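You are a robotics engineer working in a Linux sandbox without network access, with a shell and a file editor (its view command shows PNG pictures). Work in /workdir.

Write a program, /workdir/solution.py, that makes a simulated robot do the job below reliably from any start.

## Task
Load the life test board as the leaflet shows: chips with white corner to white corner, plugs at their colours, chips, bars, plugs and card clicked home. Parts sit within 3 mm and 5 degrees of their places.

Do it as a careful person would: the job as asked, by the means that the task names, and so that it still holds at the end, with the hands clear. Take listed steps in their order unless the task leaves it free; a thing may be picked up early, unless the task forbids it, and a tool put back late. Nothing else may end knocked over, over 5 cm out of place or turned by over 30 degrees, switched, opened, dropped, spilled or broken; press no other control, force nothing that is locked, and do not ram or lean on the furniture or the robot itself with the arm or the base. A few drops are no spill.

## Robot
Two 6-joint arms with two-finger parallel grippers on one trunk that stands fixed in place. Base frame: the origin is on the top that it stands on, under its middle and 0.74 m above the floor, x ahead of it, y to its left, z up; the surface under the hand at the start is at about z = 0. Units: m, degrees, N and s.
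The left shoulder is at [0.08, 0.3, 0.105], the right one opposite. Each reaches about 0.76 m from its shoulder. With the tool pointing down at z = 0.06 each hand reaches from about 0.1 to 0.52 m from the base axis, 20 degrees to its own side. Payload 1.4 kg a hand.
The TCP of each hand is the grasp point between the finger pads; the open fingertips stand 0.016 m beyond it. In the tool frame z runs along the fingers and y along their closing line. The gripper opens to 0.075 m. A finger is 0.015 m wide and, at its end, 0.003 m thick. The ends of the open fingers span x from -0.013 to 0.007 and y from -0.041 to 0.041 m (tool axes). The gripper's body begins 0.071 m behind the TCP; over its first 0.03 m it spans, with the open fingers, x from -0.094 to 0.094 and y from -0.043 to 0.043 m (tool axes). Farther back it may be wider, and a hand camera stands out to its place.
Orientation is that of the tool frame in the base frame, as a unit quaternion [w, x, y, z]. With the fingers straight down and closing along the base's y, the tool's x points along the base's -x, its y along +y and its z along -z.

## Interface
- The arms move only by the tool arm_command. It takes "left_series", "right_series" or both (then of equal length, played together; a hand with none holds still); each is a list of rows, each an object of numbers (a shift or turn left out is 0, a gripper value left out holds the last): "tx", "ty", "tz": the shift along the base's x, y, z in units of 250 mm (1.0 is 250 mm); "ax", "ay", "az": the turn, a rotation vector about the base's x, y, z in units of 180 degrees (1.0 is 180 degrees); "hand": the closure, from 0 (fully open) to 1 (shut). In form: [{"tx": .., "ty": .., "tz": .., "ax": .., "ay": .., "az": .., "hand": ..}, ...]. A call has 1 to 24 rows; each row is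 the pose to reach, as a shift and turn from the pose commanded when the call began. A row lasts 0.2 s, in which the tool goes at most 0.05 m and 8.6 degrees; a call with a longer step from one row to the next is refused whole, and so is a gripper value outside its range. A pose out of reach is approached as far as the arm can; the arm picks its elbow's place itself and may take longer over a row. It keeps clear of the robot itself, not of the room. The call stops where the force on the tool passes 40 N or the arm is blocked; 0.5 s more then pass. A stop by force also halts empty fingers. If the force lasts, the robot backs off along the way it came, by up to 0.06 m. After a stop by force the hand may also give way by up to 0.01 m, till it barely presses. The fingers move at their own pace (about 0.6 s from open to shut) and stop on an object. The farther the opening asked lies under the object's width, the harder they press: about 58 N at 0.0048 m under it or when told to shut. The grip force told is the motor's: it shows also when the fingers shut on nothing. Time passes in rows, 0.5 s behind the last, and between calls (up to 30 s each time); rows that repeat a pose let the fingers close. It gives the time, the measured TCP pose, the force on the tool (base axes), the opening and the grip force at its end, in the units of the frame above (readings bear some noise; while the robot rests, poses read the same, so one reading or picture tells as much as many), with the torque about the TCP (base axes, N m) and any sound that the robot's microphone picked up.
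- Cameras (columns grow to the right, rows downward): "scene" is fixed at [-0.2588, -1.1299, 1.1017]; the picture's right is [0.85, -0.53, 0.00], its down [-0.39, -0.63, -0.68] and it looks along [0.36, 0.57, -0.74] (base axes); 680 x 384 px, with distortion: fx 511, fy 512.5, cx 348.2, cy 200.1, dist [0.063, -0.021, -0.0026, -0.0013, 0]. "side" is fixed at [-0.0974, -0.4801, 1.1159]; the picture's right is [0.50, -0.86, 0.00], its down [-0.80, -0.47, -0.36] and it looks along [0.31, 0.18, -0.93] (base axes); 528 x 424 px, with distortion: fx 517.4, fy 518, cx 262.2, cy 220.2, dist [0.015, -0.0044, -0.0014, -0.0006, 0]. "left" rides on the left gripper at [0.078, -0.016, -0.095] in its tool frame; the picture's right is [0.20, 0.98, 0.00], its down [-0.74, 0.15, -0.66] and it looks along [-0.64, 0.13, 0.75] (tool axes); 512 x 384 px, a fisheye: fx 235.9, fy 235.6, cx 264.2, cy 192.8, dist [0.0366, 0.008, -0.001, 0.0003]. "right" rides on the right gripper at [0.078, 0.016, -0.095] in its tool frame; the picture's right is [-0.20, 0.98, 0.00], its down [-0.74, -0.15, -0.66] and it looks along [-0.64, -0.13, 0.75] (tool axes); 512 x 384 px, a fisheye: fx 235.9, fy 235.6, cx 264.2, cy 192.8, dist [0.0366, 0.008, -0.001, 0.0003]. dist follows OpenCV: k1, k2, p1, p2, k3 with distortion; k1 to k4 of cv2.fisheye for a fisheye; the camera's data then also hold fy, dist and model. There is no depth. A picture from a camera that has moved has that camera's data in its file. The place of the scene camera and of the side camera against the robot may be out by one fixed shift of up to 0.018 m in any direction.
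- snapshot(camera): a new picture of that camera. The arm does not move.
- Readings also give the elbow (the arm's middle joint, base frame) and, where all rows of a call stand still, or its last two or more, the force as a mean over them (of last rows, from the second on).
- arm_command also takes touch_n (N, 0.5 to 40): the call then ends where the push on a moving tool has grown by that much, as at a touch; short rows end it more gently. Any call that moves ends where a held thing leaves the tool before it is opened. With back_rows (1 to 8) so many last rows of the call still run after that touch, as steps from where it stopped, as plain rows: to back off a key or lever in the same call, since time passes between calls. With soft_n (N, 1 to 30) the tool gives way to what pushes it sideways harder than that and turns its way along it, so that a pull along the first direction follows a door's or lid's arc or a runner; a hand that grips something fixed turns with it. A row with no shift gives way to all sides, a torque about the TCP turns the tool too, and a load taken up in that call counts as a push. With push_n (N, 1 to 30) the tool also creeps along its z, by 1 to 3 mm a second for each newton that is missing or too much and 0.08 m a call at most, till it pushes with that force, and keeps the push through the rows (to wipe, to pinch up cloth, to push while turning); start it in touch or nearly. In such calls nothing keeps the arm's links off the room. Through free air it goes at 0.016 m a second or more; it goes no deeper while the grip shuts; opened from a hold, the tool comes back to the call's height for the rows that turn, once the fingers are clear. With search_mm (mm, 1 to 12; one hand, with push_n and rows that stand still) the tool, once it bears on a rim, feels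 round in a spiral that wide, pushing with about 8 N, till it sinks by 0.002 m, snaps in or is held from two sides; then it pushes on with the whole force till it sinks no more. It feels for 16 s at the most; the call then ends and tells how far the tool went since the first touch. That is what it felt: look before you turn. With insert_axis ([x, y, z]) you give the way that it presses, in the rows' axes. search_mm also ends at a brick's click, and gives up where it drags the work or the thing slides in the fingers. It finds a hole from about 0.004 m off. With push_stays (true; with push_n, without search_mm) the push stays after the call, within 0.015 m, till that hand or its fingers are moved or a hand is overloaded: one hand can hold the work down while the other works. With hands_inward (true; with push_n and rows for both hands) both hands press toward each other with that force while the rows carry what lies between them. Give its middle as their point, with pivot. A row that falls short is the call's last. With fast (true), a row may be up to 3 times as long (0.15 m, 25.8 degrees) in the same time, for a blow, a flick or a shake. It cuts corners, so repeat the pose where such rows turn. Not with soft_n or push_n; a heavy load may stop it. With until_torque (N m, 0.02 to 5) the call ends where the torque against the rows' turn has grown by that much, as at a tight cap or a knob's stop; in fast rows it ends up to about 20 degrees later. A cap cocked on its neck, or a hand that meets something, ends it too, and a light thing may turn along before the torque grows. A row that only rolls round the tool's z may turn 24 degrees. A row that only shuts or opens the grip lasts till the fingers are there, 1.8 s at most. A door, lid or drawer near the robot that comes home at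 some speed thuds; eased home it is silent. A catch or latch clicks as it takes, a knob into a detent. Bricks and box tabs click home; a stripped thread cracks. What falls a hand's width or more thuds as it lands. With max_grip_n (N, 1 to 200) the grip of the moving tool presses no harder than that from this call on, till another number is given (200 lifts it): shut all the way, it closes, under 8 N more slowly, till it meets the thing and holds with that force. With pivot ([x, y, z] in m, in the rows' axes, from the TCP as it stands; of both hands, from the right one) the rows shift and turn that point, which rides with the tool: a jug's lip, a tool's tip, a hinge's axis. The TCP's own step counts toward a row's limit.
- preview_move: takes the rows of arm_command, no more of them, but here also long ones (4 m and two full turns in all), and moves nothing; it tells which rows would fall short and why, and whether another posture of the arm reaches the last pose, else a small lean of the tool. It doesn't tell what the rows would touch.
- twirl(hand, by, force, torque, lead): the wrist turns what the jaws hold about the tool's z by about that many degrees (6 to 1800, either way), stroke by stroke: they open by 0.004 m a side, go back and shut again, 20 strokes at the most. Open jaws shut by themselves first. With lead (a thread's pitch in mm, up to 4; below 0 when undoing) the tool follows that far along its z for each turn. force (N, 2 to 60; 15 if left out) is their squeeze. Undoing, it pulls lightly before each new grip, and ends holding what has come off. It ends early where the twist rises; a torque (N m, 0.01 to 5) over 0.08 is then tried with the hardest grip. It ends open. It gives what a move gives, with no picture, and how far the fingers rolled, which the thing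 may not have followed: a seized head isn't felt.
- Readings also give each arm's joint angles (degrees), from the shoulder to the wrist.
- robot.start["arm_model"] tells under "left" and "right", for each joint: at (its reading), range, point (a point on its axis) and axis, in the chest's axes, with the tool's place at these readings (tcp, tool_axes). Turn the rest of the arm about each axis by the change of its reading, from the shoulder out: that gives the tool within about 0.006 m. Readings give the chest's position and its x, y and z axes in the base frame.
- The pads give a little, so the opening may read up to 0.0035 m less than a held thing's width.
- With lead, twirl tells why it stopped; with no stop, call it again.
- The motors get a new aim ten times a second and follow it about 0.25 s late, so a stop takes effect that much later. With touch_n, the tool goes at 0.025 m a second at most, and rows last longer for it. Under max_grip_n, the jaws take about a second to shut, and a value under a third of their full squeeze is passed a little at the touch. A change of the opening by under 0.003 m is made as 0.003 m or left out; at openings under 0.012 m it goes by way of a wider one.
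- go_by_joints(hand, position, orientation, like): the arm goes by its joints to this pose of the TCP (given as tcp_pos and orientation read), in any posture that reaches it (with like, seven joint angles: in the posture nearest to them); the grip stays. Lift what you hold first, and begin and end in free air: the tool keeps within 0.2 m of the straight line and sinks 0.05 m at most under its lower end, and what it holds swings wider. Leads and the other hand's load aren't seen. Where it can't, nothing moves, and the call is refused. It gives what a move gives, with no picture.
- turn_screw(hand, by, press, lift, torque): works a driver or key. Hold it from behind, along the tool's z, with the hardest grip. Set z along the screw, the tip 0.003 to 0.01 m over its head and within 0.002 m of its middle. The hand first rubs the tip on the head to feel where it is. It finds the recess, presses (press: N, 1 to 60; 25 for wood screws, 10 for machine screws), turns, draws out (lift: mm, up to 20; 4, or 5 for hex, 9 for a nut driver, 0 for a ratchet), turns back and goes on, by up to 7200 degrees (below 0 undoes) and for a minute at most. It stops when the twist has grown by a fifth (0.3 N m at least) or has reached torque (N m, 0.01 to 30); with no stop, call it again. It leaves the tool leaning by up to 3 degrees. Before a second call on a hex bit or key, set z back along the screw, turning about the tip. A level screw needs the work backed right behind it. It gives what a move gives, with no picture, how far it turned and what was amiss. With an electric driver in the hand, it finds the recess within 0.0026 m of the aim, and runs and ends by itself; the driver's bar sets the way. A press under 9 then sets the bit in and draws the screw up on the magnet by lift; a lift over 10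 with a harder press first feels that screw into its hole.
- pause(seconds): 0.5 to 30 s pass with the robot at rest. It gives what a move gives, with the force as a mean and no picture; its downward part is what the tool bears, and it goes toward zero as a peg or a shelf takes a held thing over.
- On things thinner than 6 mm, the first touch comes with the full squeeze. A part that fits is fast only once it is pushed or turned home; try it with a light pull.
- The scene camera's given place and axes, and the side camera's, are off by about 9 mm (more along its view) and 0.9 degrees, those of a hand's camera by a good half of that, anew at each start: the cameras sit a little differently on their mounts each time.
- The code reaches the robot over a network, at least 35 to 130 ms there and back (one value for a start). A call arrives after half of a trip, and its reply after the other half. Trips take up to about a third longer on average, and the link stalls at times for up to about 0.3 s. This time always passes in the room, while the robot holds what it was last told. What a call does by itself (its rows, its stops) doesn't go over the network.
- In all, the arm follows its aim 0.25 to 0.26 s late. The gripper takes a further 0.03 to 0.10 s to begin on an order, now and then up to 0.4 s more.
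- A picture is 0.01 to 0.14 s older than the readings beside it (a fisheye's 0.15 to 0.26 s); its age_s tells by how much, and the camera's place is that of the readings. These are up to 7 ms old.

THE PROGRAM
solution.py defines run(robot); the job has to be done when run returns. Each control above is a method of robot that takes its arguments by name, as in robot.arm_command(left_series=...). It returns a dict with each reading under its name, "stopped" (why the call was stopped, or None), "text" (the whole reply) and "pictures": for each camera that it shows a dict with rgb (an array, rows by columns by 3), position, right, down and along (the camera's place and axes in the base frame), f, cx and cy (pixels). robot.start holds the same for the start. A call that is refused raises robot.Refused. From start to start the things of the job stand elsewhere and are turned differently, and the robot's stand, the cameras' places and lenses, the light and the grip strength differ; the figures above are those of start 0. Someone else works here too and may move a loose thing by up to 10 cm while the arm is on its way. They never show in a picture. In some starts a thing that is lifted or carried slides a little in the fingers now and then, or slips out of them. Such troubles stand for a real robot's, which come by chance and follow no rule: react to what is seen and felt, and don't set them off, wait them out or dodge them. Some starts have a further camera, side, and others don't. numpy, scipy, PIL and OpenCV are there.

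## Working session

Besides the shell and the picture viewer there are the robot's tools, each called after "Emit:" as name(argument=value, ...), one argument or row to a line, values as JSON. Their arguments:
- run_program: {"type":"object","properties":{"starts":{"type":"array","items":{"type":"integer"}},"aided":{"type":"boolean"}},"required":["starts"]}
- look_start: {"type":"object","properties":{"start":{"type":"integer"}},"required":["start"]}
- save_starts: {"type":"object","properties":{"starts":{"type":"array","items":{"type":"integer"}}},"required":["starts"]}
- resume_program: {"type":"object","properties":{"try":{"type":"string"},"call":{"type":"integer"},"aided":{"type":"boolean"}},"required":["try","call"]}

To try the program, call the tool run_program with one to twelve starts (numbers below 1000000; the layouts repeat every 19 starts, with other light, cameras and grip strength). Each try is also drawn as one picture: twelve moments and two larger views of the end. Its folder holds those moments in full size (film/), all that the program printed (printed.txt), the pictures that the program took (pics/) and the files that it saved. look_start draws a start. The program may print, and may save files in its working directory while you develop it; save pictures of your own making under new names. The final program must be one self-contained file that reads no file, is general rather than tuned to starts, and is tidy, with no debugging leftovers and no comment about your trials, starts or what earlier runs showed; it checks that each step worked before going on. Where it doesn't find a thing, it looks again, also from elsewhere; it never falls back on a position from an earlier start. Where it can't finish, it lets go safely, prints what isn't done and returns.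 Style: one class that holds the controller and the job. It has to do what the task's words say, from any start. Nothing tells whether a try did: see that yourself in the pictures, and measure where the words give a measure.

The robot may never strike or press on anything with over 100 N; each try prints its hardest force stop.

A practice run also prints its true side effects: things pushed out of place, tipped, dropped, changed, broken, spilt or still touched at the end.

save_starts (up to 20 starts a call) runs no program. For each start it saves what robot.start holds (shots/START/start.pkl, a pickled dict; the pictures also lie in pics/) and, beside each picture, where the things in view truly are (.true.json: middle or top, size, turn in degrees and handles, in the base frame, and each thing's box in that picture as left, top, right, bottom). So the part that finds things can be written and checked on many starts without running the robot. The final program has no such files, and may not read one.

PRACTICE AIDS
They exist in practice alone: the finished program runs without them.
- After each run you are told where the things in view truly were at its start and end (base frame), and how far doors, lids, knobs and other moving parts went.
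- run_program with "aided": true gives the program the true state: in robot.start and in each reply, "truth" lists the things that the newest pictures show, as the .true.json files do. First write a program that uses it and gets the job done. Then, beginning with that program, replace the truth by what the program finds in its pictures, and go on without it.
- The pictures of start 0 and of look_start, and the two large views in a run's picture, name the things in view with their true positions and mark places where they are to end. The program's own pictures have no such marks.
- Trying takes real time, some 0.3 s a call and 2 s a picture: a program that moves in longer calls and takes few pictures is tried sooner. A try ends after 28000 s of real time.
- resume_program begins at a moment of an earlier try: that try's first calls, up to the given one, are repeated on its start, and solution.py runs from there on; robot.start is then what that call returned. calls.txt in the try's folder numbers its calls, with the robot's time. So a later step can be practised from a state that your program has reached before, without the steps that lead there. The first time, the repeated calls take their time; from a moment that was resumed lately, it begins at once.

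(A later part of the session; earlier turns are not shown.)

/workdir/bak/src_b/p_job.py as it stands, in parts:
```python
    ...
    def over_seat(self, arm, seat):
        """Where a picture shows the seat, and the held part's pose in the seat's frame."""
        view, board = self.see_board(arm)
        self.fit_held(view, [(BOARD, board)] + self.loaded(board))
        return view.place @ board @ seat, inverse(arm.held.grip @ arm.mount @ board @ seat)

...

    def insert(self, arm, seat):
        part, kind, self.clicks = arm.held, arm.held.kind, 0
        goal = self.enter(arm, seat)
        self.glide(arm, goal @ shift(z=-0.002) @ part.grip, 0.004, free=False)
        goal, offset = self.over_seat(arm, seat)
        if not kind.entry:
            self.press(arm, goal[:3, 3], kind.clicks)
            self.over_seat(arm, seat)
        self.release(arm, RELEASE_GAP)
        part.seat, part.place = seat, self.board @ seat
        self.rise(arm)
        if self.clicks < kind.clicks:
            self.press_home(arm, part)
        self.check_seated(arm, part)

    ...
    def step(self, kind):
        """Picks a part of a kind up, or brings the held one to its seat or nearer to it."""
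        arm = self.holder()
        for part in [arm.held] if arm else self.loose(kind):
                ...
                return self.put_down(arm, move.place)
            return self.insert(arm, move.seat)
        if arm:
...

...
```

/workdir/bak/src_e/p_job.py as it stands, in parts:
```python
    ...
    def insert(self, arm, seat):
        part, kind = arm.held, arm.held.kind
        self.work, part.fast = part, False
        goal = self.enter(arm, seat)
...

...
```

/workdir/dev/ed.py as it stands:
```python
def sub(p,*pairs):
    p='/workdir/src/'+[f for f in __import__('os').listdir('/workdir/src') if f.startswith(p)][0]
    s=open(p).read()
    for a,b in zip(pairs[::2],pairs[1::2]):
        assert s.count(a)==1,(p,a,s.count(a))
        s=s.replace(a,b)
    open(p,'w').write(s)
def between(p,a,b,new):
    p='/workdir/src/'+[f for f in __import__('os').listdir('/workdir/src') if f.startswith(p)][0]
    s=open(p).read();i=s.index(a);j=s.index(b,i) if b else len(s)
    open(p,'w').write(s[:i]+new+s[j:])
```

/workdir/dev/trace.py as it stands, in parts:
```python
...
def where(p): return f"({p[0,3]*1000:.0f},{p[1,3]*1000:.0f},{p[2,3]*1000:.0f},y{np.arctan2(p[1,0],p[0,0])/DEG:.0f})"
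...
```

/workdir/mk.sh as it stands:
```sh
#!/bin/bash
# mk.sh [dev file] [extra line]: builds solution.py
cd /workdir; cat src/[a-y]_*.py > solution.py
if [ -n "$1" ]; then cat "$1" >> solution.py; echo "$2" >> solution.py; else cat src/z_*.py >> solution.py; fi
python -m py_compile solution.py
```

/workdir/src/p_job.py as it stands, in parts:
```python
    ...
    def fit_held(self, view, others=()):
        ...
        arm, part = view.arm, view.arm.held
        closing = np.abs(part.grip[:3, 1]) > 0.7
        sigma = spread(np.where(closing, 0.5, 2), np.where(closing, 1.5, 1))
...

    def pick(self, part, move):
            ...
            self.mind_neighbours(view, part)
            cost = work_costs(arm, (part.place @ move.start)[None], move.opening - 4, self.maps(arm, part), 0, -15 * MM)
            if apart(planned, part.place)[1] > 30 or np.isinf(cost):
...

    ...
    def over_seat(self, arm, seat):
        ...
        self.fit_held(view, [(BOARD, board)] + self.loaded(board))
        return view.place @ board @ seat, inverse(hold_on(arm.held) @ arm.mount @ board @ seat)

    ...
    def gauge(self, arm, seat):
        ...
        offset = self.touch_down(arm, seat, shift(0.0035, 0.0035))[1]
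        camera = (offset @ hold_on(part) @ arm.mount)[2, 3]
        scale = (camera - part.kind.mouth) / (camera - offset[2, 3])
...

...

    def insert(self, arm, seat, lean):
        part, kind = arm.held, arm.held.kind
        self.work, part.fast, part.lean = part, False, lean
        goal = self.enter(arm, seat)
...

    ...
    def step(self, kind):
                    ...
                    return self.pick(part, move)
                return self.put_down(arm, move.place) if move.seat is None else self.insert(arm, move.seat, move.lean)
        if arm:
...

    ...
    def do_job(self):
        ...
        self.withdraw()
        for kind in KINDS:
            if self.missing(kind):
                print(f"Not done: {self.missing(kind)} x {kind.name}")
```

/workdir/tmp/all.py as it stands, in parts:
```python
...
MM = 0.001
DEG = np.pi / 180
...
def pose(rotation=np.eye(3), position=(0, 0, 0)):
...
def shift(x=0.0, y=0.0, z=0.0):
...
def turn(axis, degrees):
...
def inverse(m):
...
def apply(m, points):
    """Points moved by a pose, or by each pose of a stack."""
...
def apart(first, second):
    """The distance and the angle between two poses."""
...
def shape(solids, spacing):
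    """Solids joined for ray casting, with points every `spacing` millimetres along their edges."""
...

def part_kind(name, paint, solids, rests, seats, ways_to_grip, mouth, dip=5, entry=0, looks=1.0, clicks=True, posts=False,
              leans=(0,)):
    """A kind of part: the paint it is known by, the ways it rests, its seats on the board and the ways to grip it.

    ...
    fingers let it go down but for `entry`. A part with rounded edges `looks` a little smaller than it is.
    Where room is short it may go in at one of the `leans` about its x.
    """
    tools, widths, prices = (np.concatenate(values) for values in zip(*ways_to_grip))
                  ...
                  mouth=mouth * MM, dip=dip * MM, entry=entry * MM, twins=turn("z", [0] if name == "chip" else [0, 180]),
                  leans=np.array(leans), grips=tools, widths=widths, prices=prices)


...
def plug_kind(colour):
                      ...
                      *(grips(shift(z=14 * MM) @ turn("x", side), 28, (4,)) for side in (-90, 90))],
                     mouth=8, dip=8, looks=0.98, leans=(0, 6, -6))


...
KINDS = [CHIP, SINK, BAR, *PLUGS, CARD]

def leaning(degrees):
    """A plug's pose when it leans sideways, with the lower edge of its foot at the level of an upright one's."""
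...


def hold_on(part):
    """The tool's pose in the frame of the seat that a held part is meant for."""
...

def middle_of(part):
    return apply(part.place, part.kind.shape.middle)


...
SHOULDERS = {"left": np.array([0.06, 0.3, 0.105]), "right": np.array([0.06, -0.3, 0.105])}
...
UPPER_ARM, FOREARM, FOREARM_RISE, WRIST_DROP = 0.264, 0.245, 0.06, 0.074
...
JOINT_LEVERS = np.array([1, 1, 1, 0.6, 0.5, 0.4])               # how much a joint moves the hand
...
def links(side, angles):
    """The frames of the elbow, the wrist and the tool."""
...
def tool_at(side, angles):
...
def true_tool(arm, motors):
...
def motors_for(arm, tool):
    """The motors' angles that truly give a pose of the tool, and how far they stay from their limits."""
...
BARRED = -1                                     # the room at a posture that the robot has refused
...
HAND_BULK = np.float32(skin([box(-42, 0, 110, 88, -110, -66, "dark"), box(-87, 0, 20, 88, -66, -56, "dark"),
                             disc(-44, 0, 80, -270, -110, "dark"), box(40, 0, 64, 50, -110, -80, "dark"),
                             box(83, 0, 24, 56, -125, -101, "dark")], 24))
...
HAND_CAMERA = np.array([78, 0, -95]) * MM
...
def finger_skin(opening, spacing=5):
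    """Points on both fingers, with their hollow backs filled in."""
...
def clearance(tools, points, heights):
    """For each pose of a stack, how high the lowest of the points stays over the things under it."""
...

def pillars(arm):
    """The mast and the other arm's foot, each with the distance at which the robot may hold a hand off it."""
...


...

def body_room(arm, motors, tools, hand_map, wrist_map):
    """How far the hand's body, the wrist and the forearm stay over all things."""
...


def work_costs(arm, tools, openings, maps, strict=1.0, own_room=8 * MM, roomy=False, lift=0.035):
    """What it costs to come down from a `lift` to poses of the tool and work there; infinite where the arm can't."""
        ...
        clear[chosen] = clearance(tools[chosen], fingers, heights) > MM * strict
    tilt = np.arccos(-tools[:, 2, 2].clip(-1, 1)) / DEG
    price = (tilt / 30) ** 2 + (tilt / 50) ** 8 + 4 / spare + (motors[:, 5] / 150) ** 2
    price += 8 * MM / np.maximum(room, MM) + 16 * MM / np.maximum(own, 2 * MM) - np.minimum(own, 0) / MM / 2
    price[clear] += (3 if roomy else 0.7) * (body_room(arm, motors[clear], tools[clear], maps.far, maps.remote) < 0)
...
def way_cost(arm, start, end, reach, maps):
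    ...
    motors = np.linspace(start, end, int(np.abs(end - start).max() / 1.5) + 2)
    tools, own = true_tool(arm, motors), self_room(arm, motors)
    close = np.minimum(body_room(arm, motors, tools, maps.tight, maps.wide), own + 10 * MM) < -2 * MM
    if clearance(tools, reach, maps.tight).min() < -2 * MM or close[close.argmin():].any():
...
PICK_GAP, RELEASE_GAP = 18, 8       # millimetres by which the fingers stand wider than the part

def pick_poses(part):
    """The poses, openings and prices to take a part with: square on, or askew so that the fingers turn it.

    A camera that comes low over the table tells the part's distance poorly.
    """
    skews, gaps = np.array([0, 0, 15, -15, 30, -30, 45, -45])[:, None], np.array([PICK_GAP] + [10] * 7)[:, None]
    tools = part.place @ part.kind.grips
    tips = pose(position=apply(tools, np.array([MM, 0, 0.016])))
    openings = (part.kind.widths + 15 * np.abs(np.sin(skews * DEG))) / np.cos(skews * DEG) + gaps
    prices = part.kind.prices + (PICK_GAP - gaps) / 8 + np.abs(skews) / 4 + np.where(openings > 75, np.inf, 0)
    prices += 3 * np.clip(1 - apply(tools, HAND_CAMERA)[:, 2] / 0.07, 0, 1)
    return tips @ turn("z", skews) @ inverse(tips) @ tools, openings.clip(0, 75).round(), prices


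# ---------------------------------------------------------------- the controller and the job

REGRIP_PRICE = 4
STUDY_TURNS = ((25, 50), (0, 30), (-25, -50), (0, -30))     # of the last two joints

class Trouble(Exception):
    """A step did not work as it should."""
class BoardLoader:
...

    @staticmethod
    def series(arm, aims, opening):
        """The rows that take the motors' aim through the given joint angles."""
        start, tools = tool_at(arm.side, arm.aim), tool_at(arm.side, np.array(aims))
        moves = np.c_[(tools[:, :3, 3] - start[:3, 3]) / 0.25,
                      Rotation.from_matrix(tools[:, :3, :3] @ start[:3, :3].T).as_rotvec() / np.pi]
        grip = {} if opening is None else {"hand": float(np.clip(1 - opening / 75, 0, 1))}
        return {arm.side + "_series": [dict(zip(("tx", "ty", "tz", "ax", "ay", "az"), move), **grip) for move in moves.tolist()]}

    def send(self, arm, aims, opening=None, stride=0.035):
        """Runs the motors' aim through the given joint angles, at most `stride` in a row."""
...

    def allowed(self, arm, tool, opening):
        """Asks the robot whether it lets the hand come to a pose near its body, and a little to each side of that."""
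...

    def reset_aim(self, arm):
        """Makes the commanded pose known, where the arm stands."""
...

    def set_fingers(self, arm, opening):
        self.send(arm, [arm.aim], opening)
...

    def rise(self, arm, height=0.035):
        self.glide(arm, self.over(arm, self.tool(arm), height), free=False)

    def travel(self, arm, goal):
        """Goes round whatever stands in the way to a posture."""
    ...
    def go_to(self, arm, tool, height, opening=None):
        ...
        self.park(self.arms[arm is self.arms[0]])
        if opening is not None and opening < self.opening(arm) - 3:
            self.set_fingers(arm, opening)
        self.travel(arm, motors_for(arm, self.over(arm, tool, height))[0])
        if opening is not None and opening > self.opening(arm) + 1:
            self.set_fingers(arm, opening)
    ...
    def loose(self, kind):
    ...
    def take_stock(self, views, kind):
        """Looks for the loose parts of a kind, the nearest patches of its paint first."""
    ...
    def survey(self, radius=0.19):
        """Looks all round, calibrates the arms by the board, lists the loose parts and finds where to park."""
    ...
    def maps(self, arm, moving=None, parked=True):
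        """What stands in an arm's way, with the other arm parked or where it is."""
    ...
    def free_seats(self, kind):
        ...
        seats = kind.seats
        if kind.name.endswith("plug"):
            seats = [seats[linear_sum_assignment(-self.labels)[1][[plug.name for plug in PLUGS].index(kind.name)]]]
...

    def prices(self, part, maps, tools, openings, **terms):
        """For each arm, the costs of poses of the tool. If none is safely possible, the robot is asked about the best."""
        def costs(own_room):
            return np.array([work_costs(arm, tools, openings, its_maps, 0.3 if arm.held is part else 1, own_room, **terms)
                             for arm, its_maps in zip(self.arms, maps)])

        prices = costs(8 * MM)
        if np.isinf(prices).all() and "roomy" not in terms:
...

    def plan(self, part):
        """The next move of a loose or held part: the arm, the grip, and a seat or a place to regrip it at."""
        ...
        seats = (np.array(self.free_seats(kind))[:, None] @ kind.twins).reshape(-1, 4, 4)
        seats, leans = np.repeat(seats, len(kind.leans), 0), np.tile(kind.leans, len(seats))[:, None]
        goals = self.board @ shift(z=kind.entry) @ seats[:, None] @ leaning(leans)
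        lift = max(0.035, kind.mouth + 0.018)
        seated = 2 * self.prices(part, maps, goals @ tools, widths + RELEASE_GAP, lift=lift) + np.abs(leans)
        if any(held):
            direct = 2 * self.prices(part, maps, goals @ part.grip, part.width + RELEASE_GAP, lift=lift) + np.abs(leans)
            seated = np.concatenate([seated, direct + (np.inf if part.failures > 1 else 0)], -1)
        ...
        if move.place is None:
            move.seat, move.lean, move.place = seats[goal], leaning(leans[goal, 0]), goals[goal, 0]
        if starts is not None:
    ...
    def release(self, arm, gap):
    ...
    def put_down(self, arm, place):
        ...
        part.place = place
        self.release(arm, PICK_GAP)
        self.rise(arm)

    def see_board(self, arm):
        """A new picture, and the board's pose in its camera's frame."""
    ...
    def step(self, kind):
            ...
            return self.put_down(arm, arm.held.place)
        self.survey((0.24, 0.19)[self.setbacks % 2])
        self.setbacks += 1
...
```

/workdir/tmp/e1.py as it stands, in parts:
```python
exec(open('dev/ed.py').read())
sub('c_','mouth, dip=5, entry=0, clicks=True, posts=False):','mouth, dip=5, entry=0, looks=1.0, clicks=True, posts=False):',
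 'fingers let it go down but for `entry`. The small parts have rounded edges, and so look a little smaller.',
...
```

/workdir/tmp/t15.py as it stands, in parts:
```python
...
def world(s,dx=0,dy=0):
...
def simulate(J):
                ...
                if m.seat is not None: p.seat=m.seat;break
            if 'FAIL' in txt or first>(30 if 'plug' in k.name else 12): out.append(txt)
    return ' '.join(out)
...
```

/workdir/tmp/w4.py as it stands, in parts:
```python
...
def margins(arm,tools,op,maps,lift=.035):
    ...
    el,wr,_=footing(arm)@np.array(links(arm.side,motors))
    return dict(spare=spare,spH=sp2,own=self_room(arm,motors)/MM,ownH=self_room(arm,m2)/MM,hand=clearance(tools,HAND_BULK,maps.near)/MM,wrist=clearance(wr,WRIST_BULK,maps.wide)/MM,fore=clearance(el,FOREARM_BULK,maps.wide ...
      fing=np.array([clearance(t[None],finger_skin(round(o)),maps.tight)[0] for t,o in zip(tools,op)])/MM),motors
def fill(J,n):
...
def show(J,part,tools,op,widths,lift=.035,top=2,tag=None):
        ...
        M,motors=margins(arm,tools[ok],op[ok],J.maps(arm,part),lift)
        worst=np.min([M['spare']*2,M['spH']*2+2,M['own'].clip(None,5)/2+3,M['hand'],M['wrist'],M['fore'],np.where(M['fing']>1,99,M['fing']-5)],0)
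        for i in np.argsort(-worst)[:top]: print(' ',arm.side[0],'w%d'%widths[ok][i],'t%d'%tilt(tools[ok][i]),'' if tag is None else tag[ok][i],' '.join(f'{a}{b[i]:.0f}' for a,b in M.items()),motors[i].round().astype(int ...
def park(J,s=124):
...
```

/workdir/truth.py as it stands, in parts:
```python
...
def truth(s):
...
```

```bash
cd /workdir && grep survey runs/026_start87/trace.txt | cut -c1-700; python sum.py 026_start87:600:2000 | cut -c1-330; python sum.py 026_start90:750:2000 | cut -c1-250;  python sum.py 026_start86:750:2000 | cut -c1-250 | head -8
```

```text
#74 t79 survey board (190,198,0,y-90) leaflet (520,198,0,y-79) chi(132,444,12,y-80)0.80 chi(120,520,12,y-80)0.71 chi(106,593,12,y-80)0.64 hea(263,473,0,y85)0.90 hea(349,356,0,y4)0.86 hea(320,672,0,y62)0.81 cla(247,-264,0,y133)0.89 cla(300,-167,0,y81)0.88 cla(227,-89,0,y95)0.61 whi(282,7,0,y17)0.63 yel(63,134,7,y-97)0.74 red(30,-161,7,y-82)0.64 pat(258,1,4,y109)0.78
#913 t1019 survey board (190,199,0,y-90) leaflet (515,198,0,y-79) chi(206,119,23,y-90)0.92 chi(206,199,23,y-90)0.75 chi(206,279,23,y-90)0.91 hea(206,119,32,y90)0.94 hea(206,199,32,y90)0.93 hea(206,279,32,y-90)0.93 cla(206,119,58,y-90)0.94 cla(206,199,58,y90)0.95 cla(206,279,58,y90)0.97 whi(51,-78,7,y32)0.71 yel(64,136,7,y-97)0.74 red(30,-161,7,y-82)0.64 pat(232,482,4,y124)0.15
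#1061 t1206 survey board (190,200,0,y-90) leaflet (518,198,0,y-79) chi(206,120,23,y-90)0.92 chi(206,200,23,y-90)0.75 chi(205,280,23,y-90)0.91 hea(206,120,32,y90)0.94 hea(206,200,32,y90)0.93 hea(205,280,32,y-90)0.93 cla(206,120,58,y-90)0.94 cla(206,200,58,y90)0.95 cla(205,280,58,y90)0.97 whi(139,120,18,y90)0.48 yel(60,137,7,y-96)0.83 red(26,-158,7,y-78)0.64 pat(232,482,4,y125)0.15
#1133 t1295 survey board (190,200,0,y-90) leaflet (514,190,0,y-77) chi(206,120,23,y-90)0.92 chi(206,200,23,y-90)0.75 chi(205,280,23,y-90)0.91 hea(206,120,32,y90)0.94 hea(206,200,32,y90)0.93 hea(205,280,32,y-90)0.93 cla(206,120,58,y-90)0.94 cla(206,200,58,y90)0.95 cla(205,280,58,y90)0.97 whi(139,120,18,y90)0.48 yel(63,137,7,y-97)0.75 red(26,-158,7,y-79)0.67 pat(229,460,4,y123)0.42
#1205 t1386 survey board (190,200,0,y-90) leaflet (517,190,0,y-79) chi(206,120,23,y-90)0.92 chi(206,200,23,y-90)0.75 chi(205,280,23,y-90)0.91 hea(206,120,32,y90)0.94 hea(206,200,32,y90)0.93 hea(205,280,32,y-90)0.93 cla(206,120,58,y-90)0.94 cla(206,200,58,y90)0.95 cla(205,280,58,y90)0.97 whi(139,120,18,y90)0.48 yel(61,136,7,y-96)0.83 red(26,-158,7,y-79)0.67 pat(232,483,4,y124)0.17
#1277 t1475 survey board (190,200,0,y-90) leaflet (518,191,0,y-79) chi(206,120,23,y-90)0.92 chi(206,200,23,y-90)0.75 chi(205,280,23,y-90)0.91 hea(206,120,32,y90)0.94 hea(206,200,32,y90)0.93 hea(205,280,32,y-90)0.93 cla(206,120,58,y-90)0.94 cla(206,200,58,y90)0.95 cla(205,280,58,y90)0.97 whi(139,120,18,y90)0.48 yel(63,136,7,y-97)0.73 red(28,-159,7,y-80)0.62 pat(233,482,4,y127)0.16
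#1349 t1568 survey board (190,198,0,y-90) leaflet (522,192,0,y-78) chi(206,119,23,y-90)0.92 chi(206,199,23,y-90)0.75 chi(205,279,23,y-90)0.91 hea(206,119,32,y90)0.94 hea(206,199,32,y90)0.93 hea(205,279,32,y-90)0.93 cla(206,119,58,y-90)0.94 cla(206,199,58,y90)0.95 cla(205,279,58,y90)0.97 whi(139,118,18,y90)0.48 yel(62,135,7,y-96)0.83 red(28,-159,7,y-80)0.62 pat(232,482,4,y124)0.16
#1421 t1660 survey board (190,198,0,y-90) leaflet (518,197,0,y-79) chi(206,119,23,y-90)0.92 chi(206,199,23,y-90)0.75 chi(205,279,23,y-90)0.91 hea(206,119,32,y90)0.94 hea(206,199,32,y90)0.93 hea(205,279,32,y-90)0.93 cla(206,119,58,y-90)0.94 cla(206,199,58,y90)0.95 cla(205,279,58,y90)0.97 whi(139,118,18,y90)0.48 yel(64,135,7,y-97)0.69 red(26,-159,7,y-78)0.66 pat(-116,531,4,y37)0.16
#1493 t1754 survey board (190,199,0,y-90) leaflet (521,193,0,y-78) chi(206,119,23,y-90)0.92 chi(206,199,23,y-90)0.75 chi(205,279,23,y-90)0.91 hea(206,119,32,y90)0.94 hea(206,199,32,y90)0.93 hea(205,279,32,y-90)0.93 cla(206,119,58,y-90)0.94 cla(206,199,58,y90)0.95 cla(205,279,58,y90)0.97 whi(139,118,18,y90)0.48 yel(62,135,7,y-96)0.85 red(26,-159,7,y-78)0.66 pat(232,483,4,y123)0.15
#1565 t1848 survey board (190,199,0,y-90) leaflet (518,190,0,y-79) chi(206,119,23,y-90)0.92 chi(206,199,23,y-90)0.75 chi(205,279,23,y-90)0.91 hea(206,119,32,y90)0.94 hea(206,199,32,y90)0.93 hea(205,279,32,y-90)0.93 cla(206,119,58,y-90)0.94 cla(206,199,58,y90)0.95 cla(205,279,58,y90)0.97 whi(139,118,18,y90)0.48 yel(64,135,7,y-97)0.73 red(26,-160,7,y-78)0.66 pat(229,458,4,y124)0.42
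#1637 t1941 survey board (190,199,0,y-90) leaflet (521,194,0,y-79) chi(206,119,23,y-90)0.92 chi(206,199,23,y-90)0.75 chi(205,279,23,y-90)0.91 hea(206,119,32,y90)0.94 hea(206,199,32,y90)0.93 hea(205,279,32,y-90)0.93 cla(206,119,58,y-90)0.94 cla(206,199,58,y90)0.95 cla(205,279,58,y90)0.97 whi(139,118,18,y90)0.48 yel(62,135,7,y-96)0.81 red(26,-160,7,y-78)0.66 pat(232,483,4,y124)0.17
== 026_start87
*snap 
#606 clamp(215,-88,0,y95) 6.4L >SL7 p-5.5 *snap 
#641 white(282,7,0,y17) 4.1L >SL9 rim11. rim10.8 rim10.8 rim11.2 rim6.7 rim6.7 rim6.6 rim6.6 rim6.6 rim6.8 p0.8 p1.4 p1. p0.6 p-0.4 p-0.4 [#792 the part doesn't enter its seat <enter] >TL9 
#803 white(295,490,0,y90) 4.5L [#807 the part needs another grip <pick] 
#808 white(290,510,0,y31) 4.4L >TL2 
#832 white(225,490,0,y30) 4.5L [#840 the part isn't where it was <refind] 
#913 survey 
#913 white(51,-78,7,y32) 47.4R [#927 the fingers didn't close on the part <pick] 
#928 white(48,-78,7,y33) 44.1R [#941 the fingers didn't close on the part <pick] 
#942 white(45,-80,7,y40) 46.3R [#951 the part has moved <pick] 
#952 white(39,-75,7,y41) 44.8R >SR41 rim2.8 p-1.1 p-1.4 *snap 
#1004 yellow(64,136,7,y-97) infL 
#1061 survey 
#1061 yellow(60,137,7,y-96) infL 
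#1133 survey 
#1133 yellow(63,137,7,y-97) infL 
#1205 survey 
#1205 yellow(61,136,7,y-96) infL 
#1277 survey 
#1277 yellow(63,136,7,y-97) infL 
#1349 survey 
#1349 yellow(62,135,7,y-96) infL 
#1421 survey 
#1421 yellow(64,135,7,y-97) infL 
#1493 survey 
#1493 yellow(62,135,7,y-96) infL 
#1565 survey 
#1565 yellow(64,135,7,y-97) infL 
#1637 survey 
END cpu 244 MB 544 missing [0, 0, 0, 0, 1, 1, 1]
== 026_start90
#752 survey 
#752 white(181,-58,7,y31) 22.2R >TR57 
#779 white(225,0,0,y180) 7.1R >SR10 rim-0.5 p-0.2 p-0.3 p-2.8 *snap 
#899 yellow(48,145,7,y70) 40.6L >TL5 
#1050 yellow(225,18,7,y0) 24.6R >TR41 
#1203 yellow(225,-35,0,y-150) 9.0L >TL15 
#1356 yellow(225,0,0,y-120) 8.6L >TL14 
#1508 yellow(225,0,0,y-120) 8.6L >TL14 
#1660 yellow(225,0,0,y-120) 8.6L >TL14 
#1812 yellow(225,0,0,y-120) 8.6L >TL15 
#1964 yellow(225,0,0,y-120) 8.6L 
END cpu 327 MB 493 missing [0, 0, 0, 0, 0, 1, 1]
== 026_start86
#766 survey 
#827 yellow(148,-347,7,y-37) infL 
#898 survey 
#959 yellow(148,-347,7,y-37) infL 
#1030 survey 
#1091 yellow(148,-347,7,y-37) infL 
#1162 survey 
```

```bash
cd /workdir && cat > tmp/e6.py <<'E'
exec(open('dev/ed.py').read())
# no leaning plugs
sub('c_','''clicks=True, posts=False,
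              leans=(0,)):''','clicks=True, posts=False):','''    Where room is short it may go in at one of the `leans` about its x.
''','','leans=np.array(leans), ','',', leans=(0, 6, -6))',')')
between('c_','def leaning(','def middle_of','')
s=open('src/p_job.py').read()
s=s.replace('hold_on(arm.held)','arm.held.grip').replace('hold_on(part)','part.grip').replace('def insert(self, arm, seat, lean)','def insert(self, arm, seat)').replace('self.work, part.fast, part.lean = part, False, lean','self.work, part.fast = part, False').replace('move.seat, move.lean)','move.seat)')
open('src/p_job.py','w').write(s)
between('g_','def pillars(','def body_room','''def beyond(*excesses):
    """The distances of points from a solid, given how far they lie beyond its bounds along each axis."""
    return np.sqrt(sum(excess.clip(0) ** 2 for excess in excesses))


def self_room(arm, motors, fingers):
    """How far the hand stays from where the robot doesn't let it go: its upper arm, the arms' feet and the mast."""
    hand, slack = np.r_[HAND_BULK, fingers], np.float32([6] * len(HAND_BULK) + [0] * len(fingers))[:, None]
    elbow, _, tool = links(arm.side, motors)
    room, bent, back = np.ones(len(motors)), motors[:, 2] > 95, tool[:, 0, 3] < 0.28
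    upper_arm = elbow[bent] @ turn("y", 90 - motors[bent, 2]) @ shift(-0.0085, 0, -UPPER_ARM)
    x, y, z = apply(np.float32(inverse(upper_arm) @ tool[bent]), hand).T / MM
    room[bent] = (beyond(x, abs(y), -z) - 53 + slack).min(0) * MM
    x, y, z = apply(np.float32(tool[back]), hand).T / MM
    mast, ahead, aside = np.hypot(x, y), abs(x - 60), abs(abs(y) - 300)
    cores = [beyond(mast - 33, z - 72), beyond(ahead - 25, aside - 90, z - 52), beyond(np.hypot(ahead, aside) - 12, z - 140)]
    room[back] = np.minimum(room[back], (np.min([*cores, mast - 8], axis=0) - 12 + slack).min(0) * MM)
    for barred in arm.barred:
        room[np.linalg.norm((motors - barred) * JOINT_LEVERS, axis=1) < 4] = BARRED
    return room


''')
between('g_','def work_costs(','    tilt = np.arccos','''def work_costs(arm, tools, openings, maps, strict=1.0, roomy=False, lift=0.035):
    """What it costs to come down from a `lift` to poses of the tool and work there; infinite where the arm can't."""
    openings, costs = np.broadcast_to(openings, tools.shape[:-2]), np.full(tools.shape[:-2], np.inf)
    able = (tools[..., 2, 2] < -0.45 - 0.1 * strict) & (np.linalg.norm(tools[..., :3, 3] - SHOULDERS[arm.side], axis=-1) < 0.74)
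    (motors, lifted), spares = motors_for(arm, shift(z=np.array([[0], [lift]])) @ tools[able])
    spare = np.minimum(spares[0], spares[1] + 1)
    kept = spare > 0.5 + 1.5 * strict
    able[able] = kept
    tools, openings, motors, lifted, spare = tools[able], openings[able], motors[kept], lifted[kept], spare[kept]
    room, own = body_room(arm, motors, tools, maps.wide, maps.far), np.ones(len(tools))
    clear = room > MM
    clear[~clear] = body_room(arm, motors[~clear], tools[~clear], maps.near, maps.wide) > MM * strict
    for opening in np.unique(openings):
        chosen, fingers = (openings == opening) & clear, finger_skin(round(opening), 12)
        points, heights = (fingers, maps.wide) if roomy else (finger_skin(round(opening)), maps.tight)
        clear[chosen] = clearance(tools[chosen], points, heights) > MM * strict
        own[chosen & clear] = np.minimum(*(self_room(arm, angles[chosen & clear], fingers) for angles in (motors, lifted)))
    clear &= own > (6 * strict - 9) * MM
''')
sub('g_','16 * MM / np.maximum(own, 2 * MM) - np.minimum(own, 0) / MM / 2','15 * np.exp(-own.clip(-0.01) / (5 * MM))',
 'tools, own = true_tool(arm, motors), self_room(arm, motors)','tools, own = true_tool(arm, motors), self_room(arm, motors, reach)',
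 'own + 10 * MM) < -2 * MM','own) < -2 * MM')
between('m_','    def allowed(','    def reset_aim','')
between('m_','    def send(','    def set_fingers','''    def send(self, arm, aims, opening=None, stride=0.035, retreat=True):
        """Runs the motors' aim through the given joint angles, at most `stride` in a row.

        Where the robot holds the arm off its body, the arm can `retreat` a little along its way.
        """
        steps = [arm.aim]
        for before, after in zip([arm.aim, *aims], aims):
            fine = tool_at(arm.side, np.linspace(before, after, 9))
            lengths, turns = apart(fine[:-1], fine[1:])
            count = int(8 * max(lengths.max() / stride, turns.max() / 7.5)) + 1
            steps += list(np.linspace(before, after, count + 1)[1:])
        for first in range(1, len(steps), 24):
            batch = steps[first:first + 24]
            self.reading, arm.aim = self.robot.arm_command(**self.series(arm, batch, opening)), batch[-1]
            sounds = re.findall("snap|click|pop", self.reading.get("heard", ""))
            if sounds and self.work:
                self.work.fast = sounds[-1] != "pop"
            short = re.search(r"out of reach\\D*(\\d+)(.*)", self.reading["text"])
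            if short and "robot's body" in short[2] and retreat:
                row, arm.aim = first + int(short[1]) - 1, self.motors(arm) + arm.bias
                arm.barred.append(steps[row] - arm.bias)
                self.send(arm, steps[row - 1::-1][:3], retreat=False)
            if short or self.reading["stopped"]:
                self.reset_aim(arm)
                raise Trouble("a pose is out of reach" if short else "the move was stopped")

    def reset_aim(self, arm):
        """Makes the commanded pose known, where the arm stands."""
        arm.aim = self.motors(arm) + arm.bias
        tool = tool_at(arm.side, arm.aim)
        x, y, z, w = Rotation.from_matrix(tool[:3, :3]).as_quat().tolist()
        with suppress(self.robot.Refused):
            self.reading = self.robot.go_by_joints(hand=arm.side, position=tool[:3, 3].tolist(), orientation=[w, x, y, z])

''')
between('m_','''    @staticmethod
    def over(''','    def rise','''    @staticmethod
    def over(arm, tool, height, opening):
        """A pose raised by a height, or by as much of it as the arm allows."""
        tools = shift(z=height * np.array([1, 0.8, 0.6, 0.4, 0.2])) @ tool
        motors, spare = motors_for(arm, tools)
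        return tools[np.argmax((spare > 0.5) & (self_room(arm, motors, finger_skin(round(opening))) > 0))]

''')
sub('m_','self.over(arm, self.tool(arm), height)','self.over(arm, self.tool(arm), height, self.opening(arm))',
'''        if opening is not None and opening < self.opening(arm) - 3:
            self.set_fingers(arm, opening)
        self.travel(arm, motors_for(arm, self.over(arm, tool, height))[0])
        if opening is not None and opening > self.opening(arm) + 1:''','''        opening = self.opening(arm) if opening is None else opening
        if opening < self.opening(arm) - 3:
            self.set_fingers(arm, opening)
        self.travel(arm, motors_for(arm, self.over(arm, tool, height, opening))[0])
        if opening > self.opening(arm) + 1 and not arm.held:''')
between('o_','    def prices(','    def plan(','''    def prices(self, part, maps, tools, openings, **terms):
        """For each arm, the costs of poses of the tool. After setbacks they are shaken, so that other ways get tried."""
        costs = np.array([work_costs(arm, tools, openings, its_maps, 0.3 if arm.held is part else 1, **terms)
                          for arm, its_maps in zip(self.arms, maps)])
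        return costs + self.setbacks * self.chance.random(costs.shape)

''')
sub('o_','''        seats, leans = np.repeat(seats, len(kind.leans), 0), np.tile(kind.leans, len(seats))[:, None]
        goals = self.board @ shift(z=kind.entry) @ seats[:, None] @ leaning(leans)
        lift = max(0.035, kind.mouth + 0.018)
''','''        goals, lift = self.board @ shift(z=kind.entry) @ seats[:, None], max(0.035, kind.mouth + 0.018)
''','widths + RELEASE_GAP, lift=lift) + np.abs(leans)','widths + RELEASE_GAP, lift=lift)','part.width + RELEASE_GAP, lift=lift) + np.abs(leans)','part.width + RELEASE_GAP, lift=lift)',
'move.seat, move.lean, move.place = seats[goal], leaning(leans[goal, 0]), goals[goal, 0]','move.seat, move.place = seats[goal], goals[goal, 0]')
sub('p_',', 0, -15 * MM)',', 0)')
sub('n_','''        for kind in KINDS:
            self.take_stock(views + distant, kind)''','''        for kind in sorted(KINDS, key=lambda kind: -np.ptp(kind.skin, axis=0).prod()):
            self.take_stock(views + distant, kind)''')
E
python tmp/e6.py && ./mk.sh && sed -i '/^wrap(.allowed/d' dev/trace.py && sed -i '/^BoardLoader.allowed/d; s/(92 if a.side==.left. else -92)/(124 if a.side=="left" else -124)/' tmp/t15.py && (time python tmp/t15.py 5 10 11 > tmp/o1.txt & python tmp/t15.py 14 15 12 > tmp/o2.txt; wait; cat tmp/o1.txt tmp/o2.txt)
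```

```text
5 13 cl:L34s>34(29) cl:L41s>41(25) wh:L49s>41(30)L7>7
10 13 ye:FAIL(150,-343)
11 13 re:R35s>55(31)R34>34
14 13 re:R49s>41(30)R34>34
15 13 
12 13 wh:R14s>14(30)R49>41R7>7
real	1m52.988s
user	1m44.957s
sys	0m4.819s
```

```bash
cd /workdir && sed -i 's|own=self_room(arm,motors)/MM,ownH=self_room(arm,m2)/MM|own=np.array([self_room(arm,m[None],finger_skin(round(o),12))[0] for m,o in zip(motors,op)])/MM,ownH=np.array([self_room(arm,m[None],finger_skin(round(o),12))[0] for m,o in zip(m2,op)])/MM|; s|M\[.own.\].clip(None,5)/2+3|M["own"]+3,M["ownH"]+3|' tmp/w4.py && cat > tmp/w5.py <<'E'
import sys;A=sys.argv[1:];sys.argv=sys.argv[:1]
exec(open('tmp/w4.py').read())
for s,n in eval(A[0]):
    J=world(s);park(J);fill(J,n);part=J.loose(KINDS[n])[0];print(s,part.kind.name,(middle_of(part)/MM).round(),np.arctan2(part.place[1,0],part.place[0,0])/DEG)
    t,o,pr=pick_poses(part);ok=np.isfinite(pr).ravel()
    show(J,part,t.reshape(-1,4,4)[ok],o.ravel()[ok],np.tile(part.kind.widths,8)[ok],tag=np.repeat([0,0,15,-15,30,-30,45,-45],t.shape[1])[ok],top=int(A[1]))
E
python tmp/w5.py "[(10,4)]" 8; ls shots/10 shots/10/pics 2>/dev/null; python - <<'E'
exec(open('/workdir/dev/off.py').read())
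for t in truth(10): print(t['name'],np.round(t['centre'],3),t['size'],t['yaw'])
E
```

```text
10 yellow plug [ 142. -355.    7.] -36.0
  l w28 t48 -45 spare11 spH7 own-12 ownH-4 hand-158 wrist145 fore165 fing-172 [-83, 60, 49, 22, 89, -2]
  l w28 t55 -45 spare19 spH17 own-12 ownH-6 hand-166 wrist123 fore148 fing-177 [-83, 54, 65, 5, 89, -2]
  l w28 t48 -30 spare8 spH3 own-12 ownH-6 hand-216 wrist148 fore166 fing-215 [-86, 63, 43, 27, 76, -14]
  l w28 t55 -30 spare17 spH14 own-12 ownH-6 hand-224 wrist-43 fore149 fing-225 [-86, 56, 61, 9, 74, -13]
  l w28 t55 -15 spare10 spH7 own-12 ownH-6 hand-224 wrist-140 fore152 fing-229 [-89, 63, 48, 21, 60, -25]
  r w26 t7 -45 spare28 spH18 own-5 ownH3 hand9 wrist78 fore200 fing3 [-19, -20, 147, 60, 93, -28]
  r w26 t20 0 spare17 spH9 own-5 ownH-5 hand9 wrist139 fore223 fing4 [-25, -37, 152, 70, 110, 101]
  r w26 t14 0 spare19 spH11 own-6 ownH-4 hand70 wrist160 fore223 fing5 [-38, -39, 152, 69, 76, -92]
  r w26 t20 0 spare17 spH10 own-6 ownH-6 hand6 wrist136 fore220 fing1 [-26, -37, 153, 69, 110, 101]
  r w26 t14 0 spare20 spH12 own-6 ownH-6 hand26 wrist162 fore223 fing5 [-38, -40, 152, 68, 104, 88]
  r w26 t0 -45 spare26 spH19 own-6 ownH-2 hand21 wrist109 fore204 fing6 [-24, -28, 149, 60, 90, -33]
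  r w26 t0 -45 spare25 spH20 own-7 ownH-2 hand17 wrist105 fore201 fing3 [-24, -28, 150, 59, 90, -33]
  r w26 t14 0 spare21 spH13 own-7 ownH-7 hand22 wrist158 fore220 fing2 [-39, -39, 153, 67, 104, 87]
shots/10:
pics
start.pkl

shots/10/pics:
000_left.json
000_left.png
000_left.true.json
000_right.json
000_right.png
000_right.true.json
000_scene.json
000_scene.png
000_scene.true.json
000_side.json
000_side.png
000_side.true.json
board leaflet [ 0.563 -0.221  0.133] [0.42, 0.193, 0.265] -93.0
card block [ 0.32  -0.382  0.007] [0.03, 0.08, 0.014] -81.0
ceramic chip [0.185 0.03  0.017] [0.04, 0.04, 0.009] -90.0
ceramic chip [0.185 0.105 0.017] [0.04, 0.04, 0.009] -90.0
ceramic chip [0.185 0.18  0.017] [0.04, 0.04, 0.009] -90.0
chip stand [0.185 0.105 0.006] [0.21, 0.044, 0.012] -90.0
clamp bar [ 0.241 -0.651  0.006] [0.016, 0.086, 0.011] -168.0
clamp bar [ 0.271 -0.473  0.006] [0.016, 0.086, 0.011] -85.0
clamp bar [ 0.329 -0.55   0.006] [0.016, 0.086, 0.011] -117.0
heat sink [0.102 0.028 0.013] [0.044, 0.086, 0.026] -7.0
heat sink [0.293 0.095 0.013] [0.044, 0.086, 0.026] 103.0
heat sink [ 0.389 -0.129  0.013] [0.044, 0.086, 0.026] -67.0
pattern card [ 0.321 -0.383  0.032] [0.012, 0.06, 0.056] -81.0
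red load plug [ 0.027 -0.485  0.007] [0.026, 0.014, 0.028] -33.0
white load plug [ 0.107 -0.549  0.007] [0.026, 0.014, 0.028] 111.0
yellow load plug [ 0.139 -0.358  0.007] [0.026, 0.014, 0.028] -36.0
```

```bash
cd /workdir && cat > tmp/w6.py <<'E'
import sys;A=sys.argv[1:];sys.argv=sys.argv[:1]
exec(open('tmp/w4.py').read().replace("M['own']+3","M['own']").replace("M['hand'],M['wrist']","M['hand']+5,M['wrist']"))
for s,n in eval(A[0]):
    J=world(s);park(J);fill(J,n);part=J.loose(KINDS[n])[0];print(s,part.kind.name,(middle_of(part)/MM).round(),np.arctan2(part.place[1,0],part.place[0,0])/DEG)
    tools=part.place@part.kind.grips;tips=tools@shift(MM,0,.016);op=part.kind.widths+12
    for lean in (0,10,20):
        t=np.concatenate([shift(z=op/2*MM*np.sin(lean*DEG))@tips@turn('x',sg*lean)@inverse(tips)@tools for sg in (1,-1)])
        show(J,part,t,np.tile(op,2),np.tile(part.kind.widths,2),tag=np.repeat([lean,-lean],len(op)),top=int(A[1]))
E
python tmp/w6.py "[(10,4),(11,5),(14,5),(12,3),(11,3),(11,4),(5,3)]" 1 | grep -v "own-12\|hand-[0-9][0-9]"
```

```text
10 yellow plug [ 142. -355.    7.] -36.0
  r w26 t20 0 spare17 spH9 own-5 ownH-6 hand9 wrist139 fore223 fing4 [-25, -37, 152, 70, 110, 101]
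  r w26 t17 -10 spare18 spH8 own7 ownH7 hand63 wrist142 fore210 fing5 [-37, -26, 147, 70, 77, -94]
  r w26 t24 -20 spare14 spH5 own16 ownH14 hand58 wrist122 fore222 fing4 [-36, -13, 141, 74, 77, -95]
11 red plug [  17. -159.    7.] -78.0
  l w26 t7 0 spare12 spH7 own11 ownH20 hand86 wrist159 fore110 fing6 [-93, 45, 63, 73, 84, -106]
  r w26 t14 0 spare8 spH8 own15 ownH19 hand49 wrist120 fore208 fing2 [138, -11, 143, 56, 101, -53]
  l w26 t17 10 spare17 spH17 own18 ownH20 hand40 wrist152 fore207 fing5 [-86, 32, 91, 45, 103, -101]
  r w26 t17 -10 spare13 spH13 own21 ownH21 hand47 wrist112 fore210 fing5 [133, -3, 135, 63, 96, -57]
  l w26 t21 20 spare14 spH14 own22 ownH22 hand54 wrist137 fore150 fing5 [-90, 24, 103, 32, 93, -104]
  r w26 t21 -20 spare20 spH11 own21 ownH21 hand49 wrist105 fore209 fing1 [124, 3, 130, 68, 88, -67]
14 red plug [-61. -78.   7.] 25.999999999999996
  r w28 t21 0 spare5 spH5 own30 ownH29 hand36 wrist109 fore198 fing1 [141, 11, 123, 54, 108, -64]
  r w28 t12 10 spare11 spH11 own24 ownH24 hand37 wrist152 fore217 fing2 [135, -5, 135, 42, 99, -72]
  l w28 t24 20 spare10 spH3 own23 ownH37 hand29 wrist142 fore12 fing1 [-102, 45, 65, 78, 114, 56]
  r w28 t21 20 spare20 spH20 own29 ownH39 hand39 wrist170 fore216 fing1 [126, -19, 146, 32, 87, -78]
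12 white plug [ 135. -236.    7.] 147.0
  l w26 t28 0 spare14 spH10 own5 ownH19 hand-3 wrist165 fore195 fing4 [-78, 51, 56, 53, 110, 41]
  r w28 t21 0 spare27 spH17 own10 ownH3 hand28 wrist95 fore185 fing1 [3, -9, 147, 61, 78, 34]
  l w26 t30 -10 spare22 spH18 own-2 ownH17 hand3 wrist184 fore212 fing4 [-81, 42, 71, 38, 101, 37]
  r w28 t17 10 spare24 spH14 own13 ownH10 hand45 wrist96 fore195 fing1 [15, -10, 143, 64, 86, 46]
  l w28 t21 20 spare10 spH5 own19 ownH20 hand54 wrist160 fore184 fing1 [-75, 55, 48, 58, 101, -43]
  r w28 t21 20 spare20 spH10 own19 ownH17 hand50 wrist78 fore194 fing1 [26, -6, 140, 68, 94, 59]
11 white plug [ 55. -84.   7.] 32.0
  l w28 t21 0 spare36 spH34 own17 ownH25 hand52 wrist166 fore223 fing1 [-88, 23, 100, 46, 109, 58]
  r w28 t21 0 spare36 spH35 own16 ownH24 hand40 wrist19 fore214 fing1 [96, -13, 139, 44, 108, 63]
  l w28 t17 10 spare23 spH15 own28 ownH30 hand63 wrist157 fore217 fing1 [-88, 34, 82, 65, 108, 61]
  r w26 t30 -10 spare33 spH37 own30 ownH43 hand44 wrist154 fore223 fing4 [75, -16, 142, 42, 62, -46]
  l w26 t24 20 spare17 spH10 own23 ownH35 hand38 wrist125 fore188 fing4 [-77, 44, 72, 71, 114, -20]
  r w26 t39 -20 spare37 spH30 own43 ownH50 hand36 wrist147 fore205 fing3 [66, -8, 138, 49, 50, -62]
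11 yellow plug [ 54. 138.   7.] -96.0
  l w26 t0 0 spare31 spH23 own24 ownH32 hand78 wrist95 fore223 fing6 [-110, -19, 144, 56, 90, 76]
  r w26 t7 0 spare21 spH14 own25 ownH34 hand71 wrist163 fore118 fing6 [95, 40, 72, 67, 83, -79]
  l w26 t10 -10 spare27 spH18 own33 ownH37 hand38 wrist135 fore222 fing2 [-82, -8, 137, 61, 88, -76]
  r w26 t10 -10 spare26 spH26 own34 ownH37 hand42 wrist166 fore222 fing6 [86, 29, 91, 50, 90, 92]
  l w26 t21 -20 spare20 spH11 own37 ownH38 hand28 wrist94 fore209 fing1 [-79, 5, 128, 68, 91, -71]
  r w26 t20 -20 spare26 spH26 own36 ownH36 hand43 wrist170 fore216 fing5 [86, 21, 105, 34, 90, 92]
5 white plug [666. 352.   7.] -149.0
  l w28 t41 0 spare13 spH9 own1000 ownH1000 hand18 wrist155 fore155 fing-0 [1, 56, 53, 33, 71, -23]
  l w26 t49 -10 spare9 spH4 own1000 ownH1000 hand8 wrist148 fore134 fing3 [14, 61, 46, 44, 131, 57]
  l w26 t39 -20 spare14 spH10 own1000 ownH1000 hand28 wrist166 fore164 fing3 [9, 54, 56, 37, 111, 55]
```

```bash
cd /workdir && cat > tmp/e7.py <<'E'
exec(open('dev/ed.py').read())
between('g_','def pick_poses(',None,'''def pick_poses(part):
    """The poses, openings and prices to take a part with: square on, or askew or leaning so that the fingers turn it.

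    A camera that comes low over the table tells the part's distance poorly.
    """
    kind, ways = part.kind, [(0, 0, PICK_GAP)] + [(skew, 0, 10) for skew in range(-45, 46, 15)]
    skews, leans, gaps = np.array(ways + [(0, -11, 12), (0, 11, 12)] * is_plug(kind)).T[..., None]
    tools = part.place @ kind.grips
    tips = tools @ shift(MM, 0, 0.016)
    pivots = pose(position=tips[:, :3, 3])
    openings = (kind.widths + 15 * np.abs(np.sin(skews * DEG))) / np.cos(skews * DEG) + gaps
    prices = kind.prices + (PICK_GAP - gaps) / 8 + np.abs(skews) / 4 + np.abs(leans) * (0.1 + kind.prices / 3)
    prices += 3 * np.clip(1 - apply(tools, HAND_CAMERA)[:, 2] / 0.07, 0, 1) + np.where(openings > 75, np.inf, 0)
    turns = pivots @ turn("z", skews) @ inverse(pivots) @ tips @ turn("x", leans) @ inverse(tips)
    return shift(z=0.23 * MM * np.abs(leans)) @ turns @ tools, openings.clip(0, 75).round(), prices


''')
sub('c_','def middle_of','''def is_plug(kind):
    return kind.name.endswith("plug")


def middle_of''')
sub('o_','kind.name.endswith("plug")','is_plug(kind)')
sub('p_','kind.name.endswith("plug")','is_plug(kind)',
'''        self.release(arm, PICK_GAP)
        self.rise(arm)
''','''        self.release(arm, PICK_GAP)
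        self.rise(arm)
        self.setbacks += 0.3
''','self.survey((0.24, 0.19)[self.setbacks % 2])','self.survey(self.chance.uniform(0.19, 0.25))')
E
python tmp/e7.py && ./mk.sh && sed -i 's/np.tile(part.kind.widths,8)\[ok\],tag=np.repeat(\[0,0,15,-15,30,-30,45,-45\],t.shape\[1\])\[ok\]/np.tile(part.kind.widths,len(t))[ok],tag=np.repeat(np.arange(len(t)),t.shape[1])[ok]/' tmp/w4.py tmp/w5.py && sed -i 's/first>(30 if/first>(20 if/' tmp/t15.py && (time python tmp/t15.py 5 10 11 13 > tmp/o1.txt & python tmp/t15.py 14 15 12 6 > tmp/o2.txt; wait; cat tmp/o1.txt tmp/o2.txt)
```

```text
5 13 cl:L34s>34(29) cl:L41s>41(25) wh:L49s>41(26)L7>7 ye:L7>7(21)R49>41L0>0 re:L49s>41(29)L0>0
10 13 ye:R14s>14(31)R49>41R0>0
11 13 wh:R49>41(20)L7>7 re:R35s>55(31)R34>34
13 13 
14 13 ye:L7>7(21)R49>41L0>0 re:R49s>41(30)R34>34
15 13 re:L7>7(30)R35>55R34>34
12 13 wh:R0s>0(29)L42>48 re:R0>0(20)R49>41R7>7
6 13 wh:L14>14(25)L49>41 re:R0>0(20)R49>41R7>7
real	1m56.350s
user	1m51.113s
sys	0m4.272s
```

```bash
cd /workdir && ./mk.sh dev/trace.py
```

```text
(no output)
```

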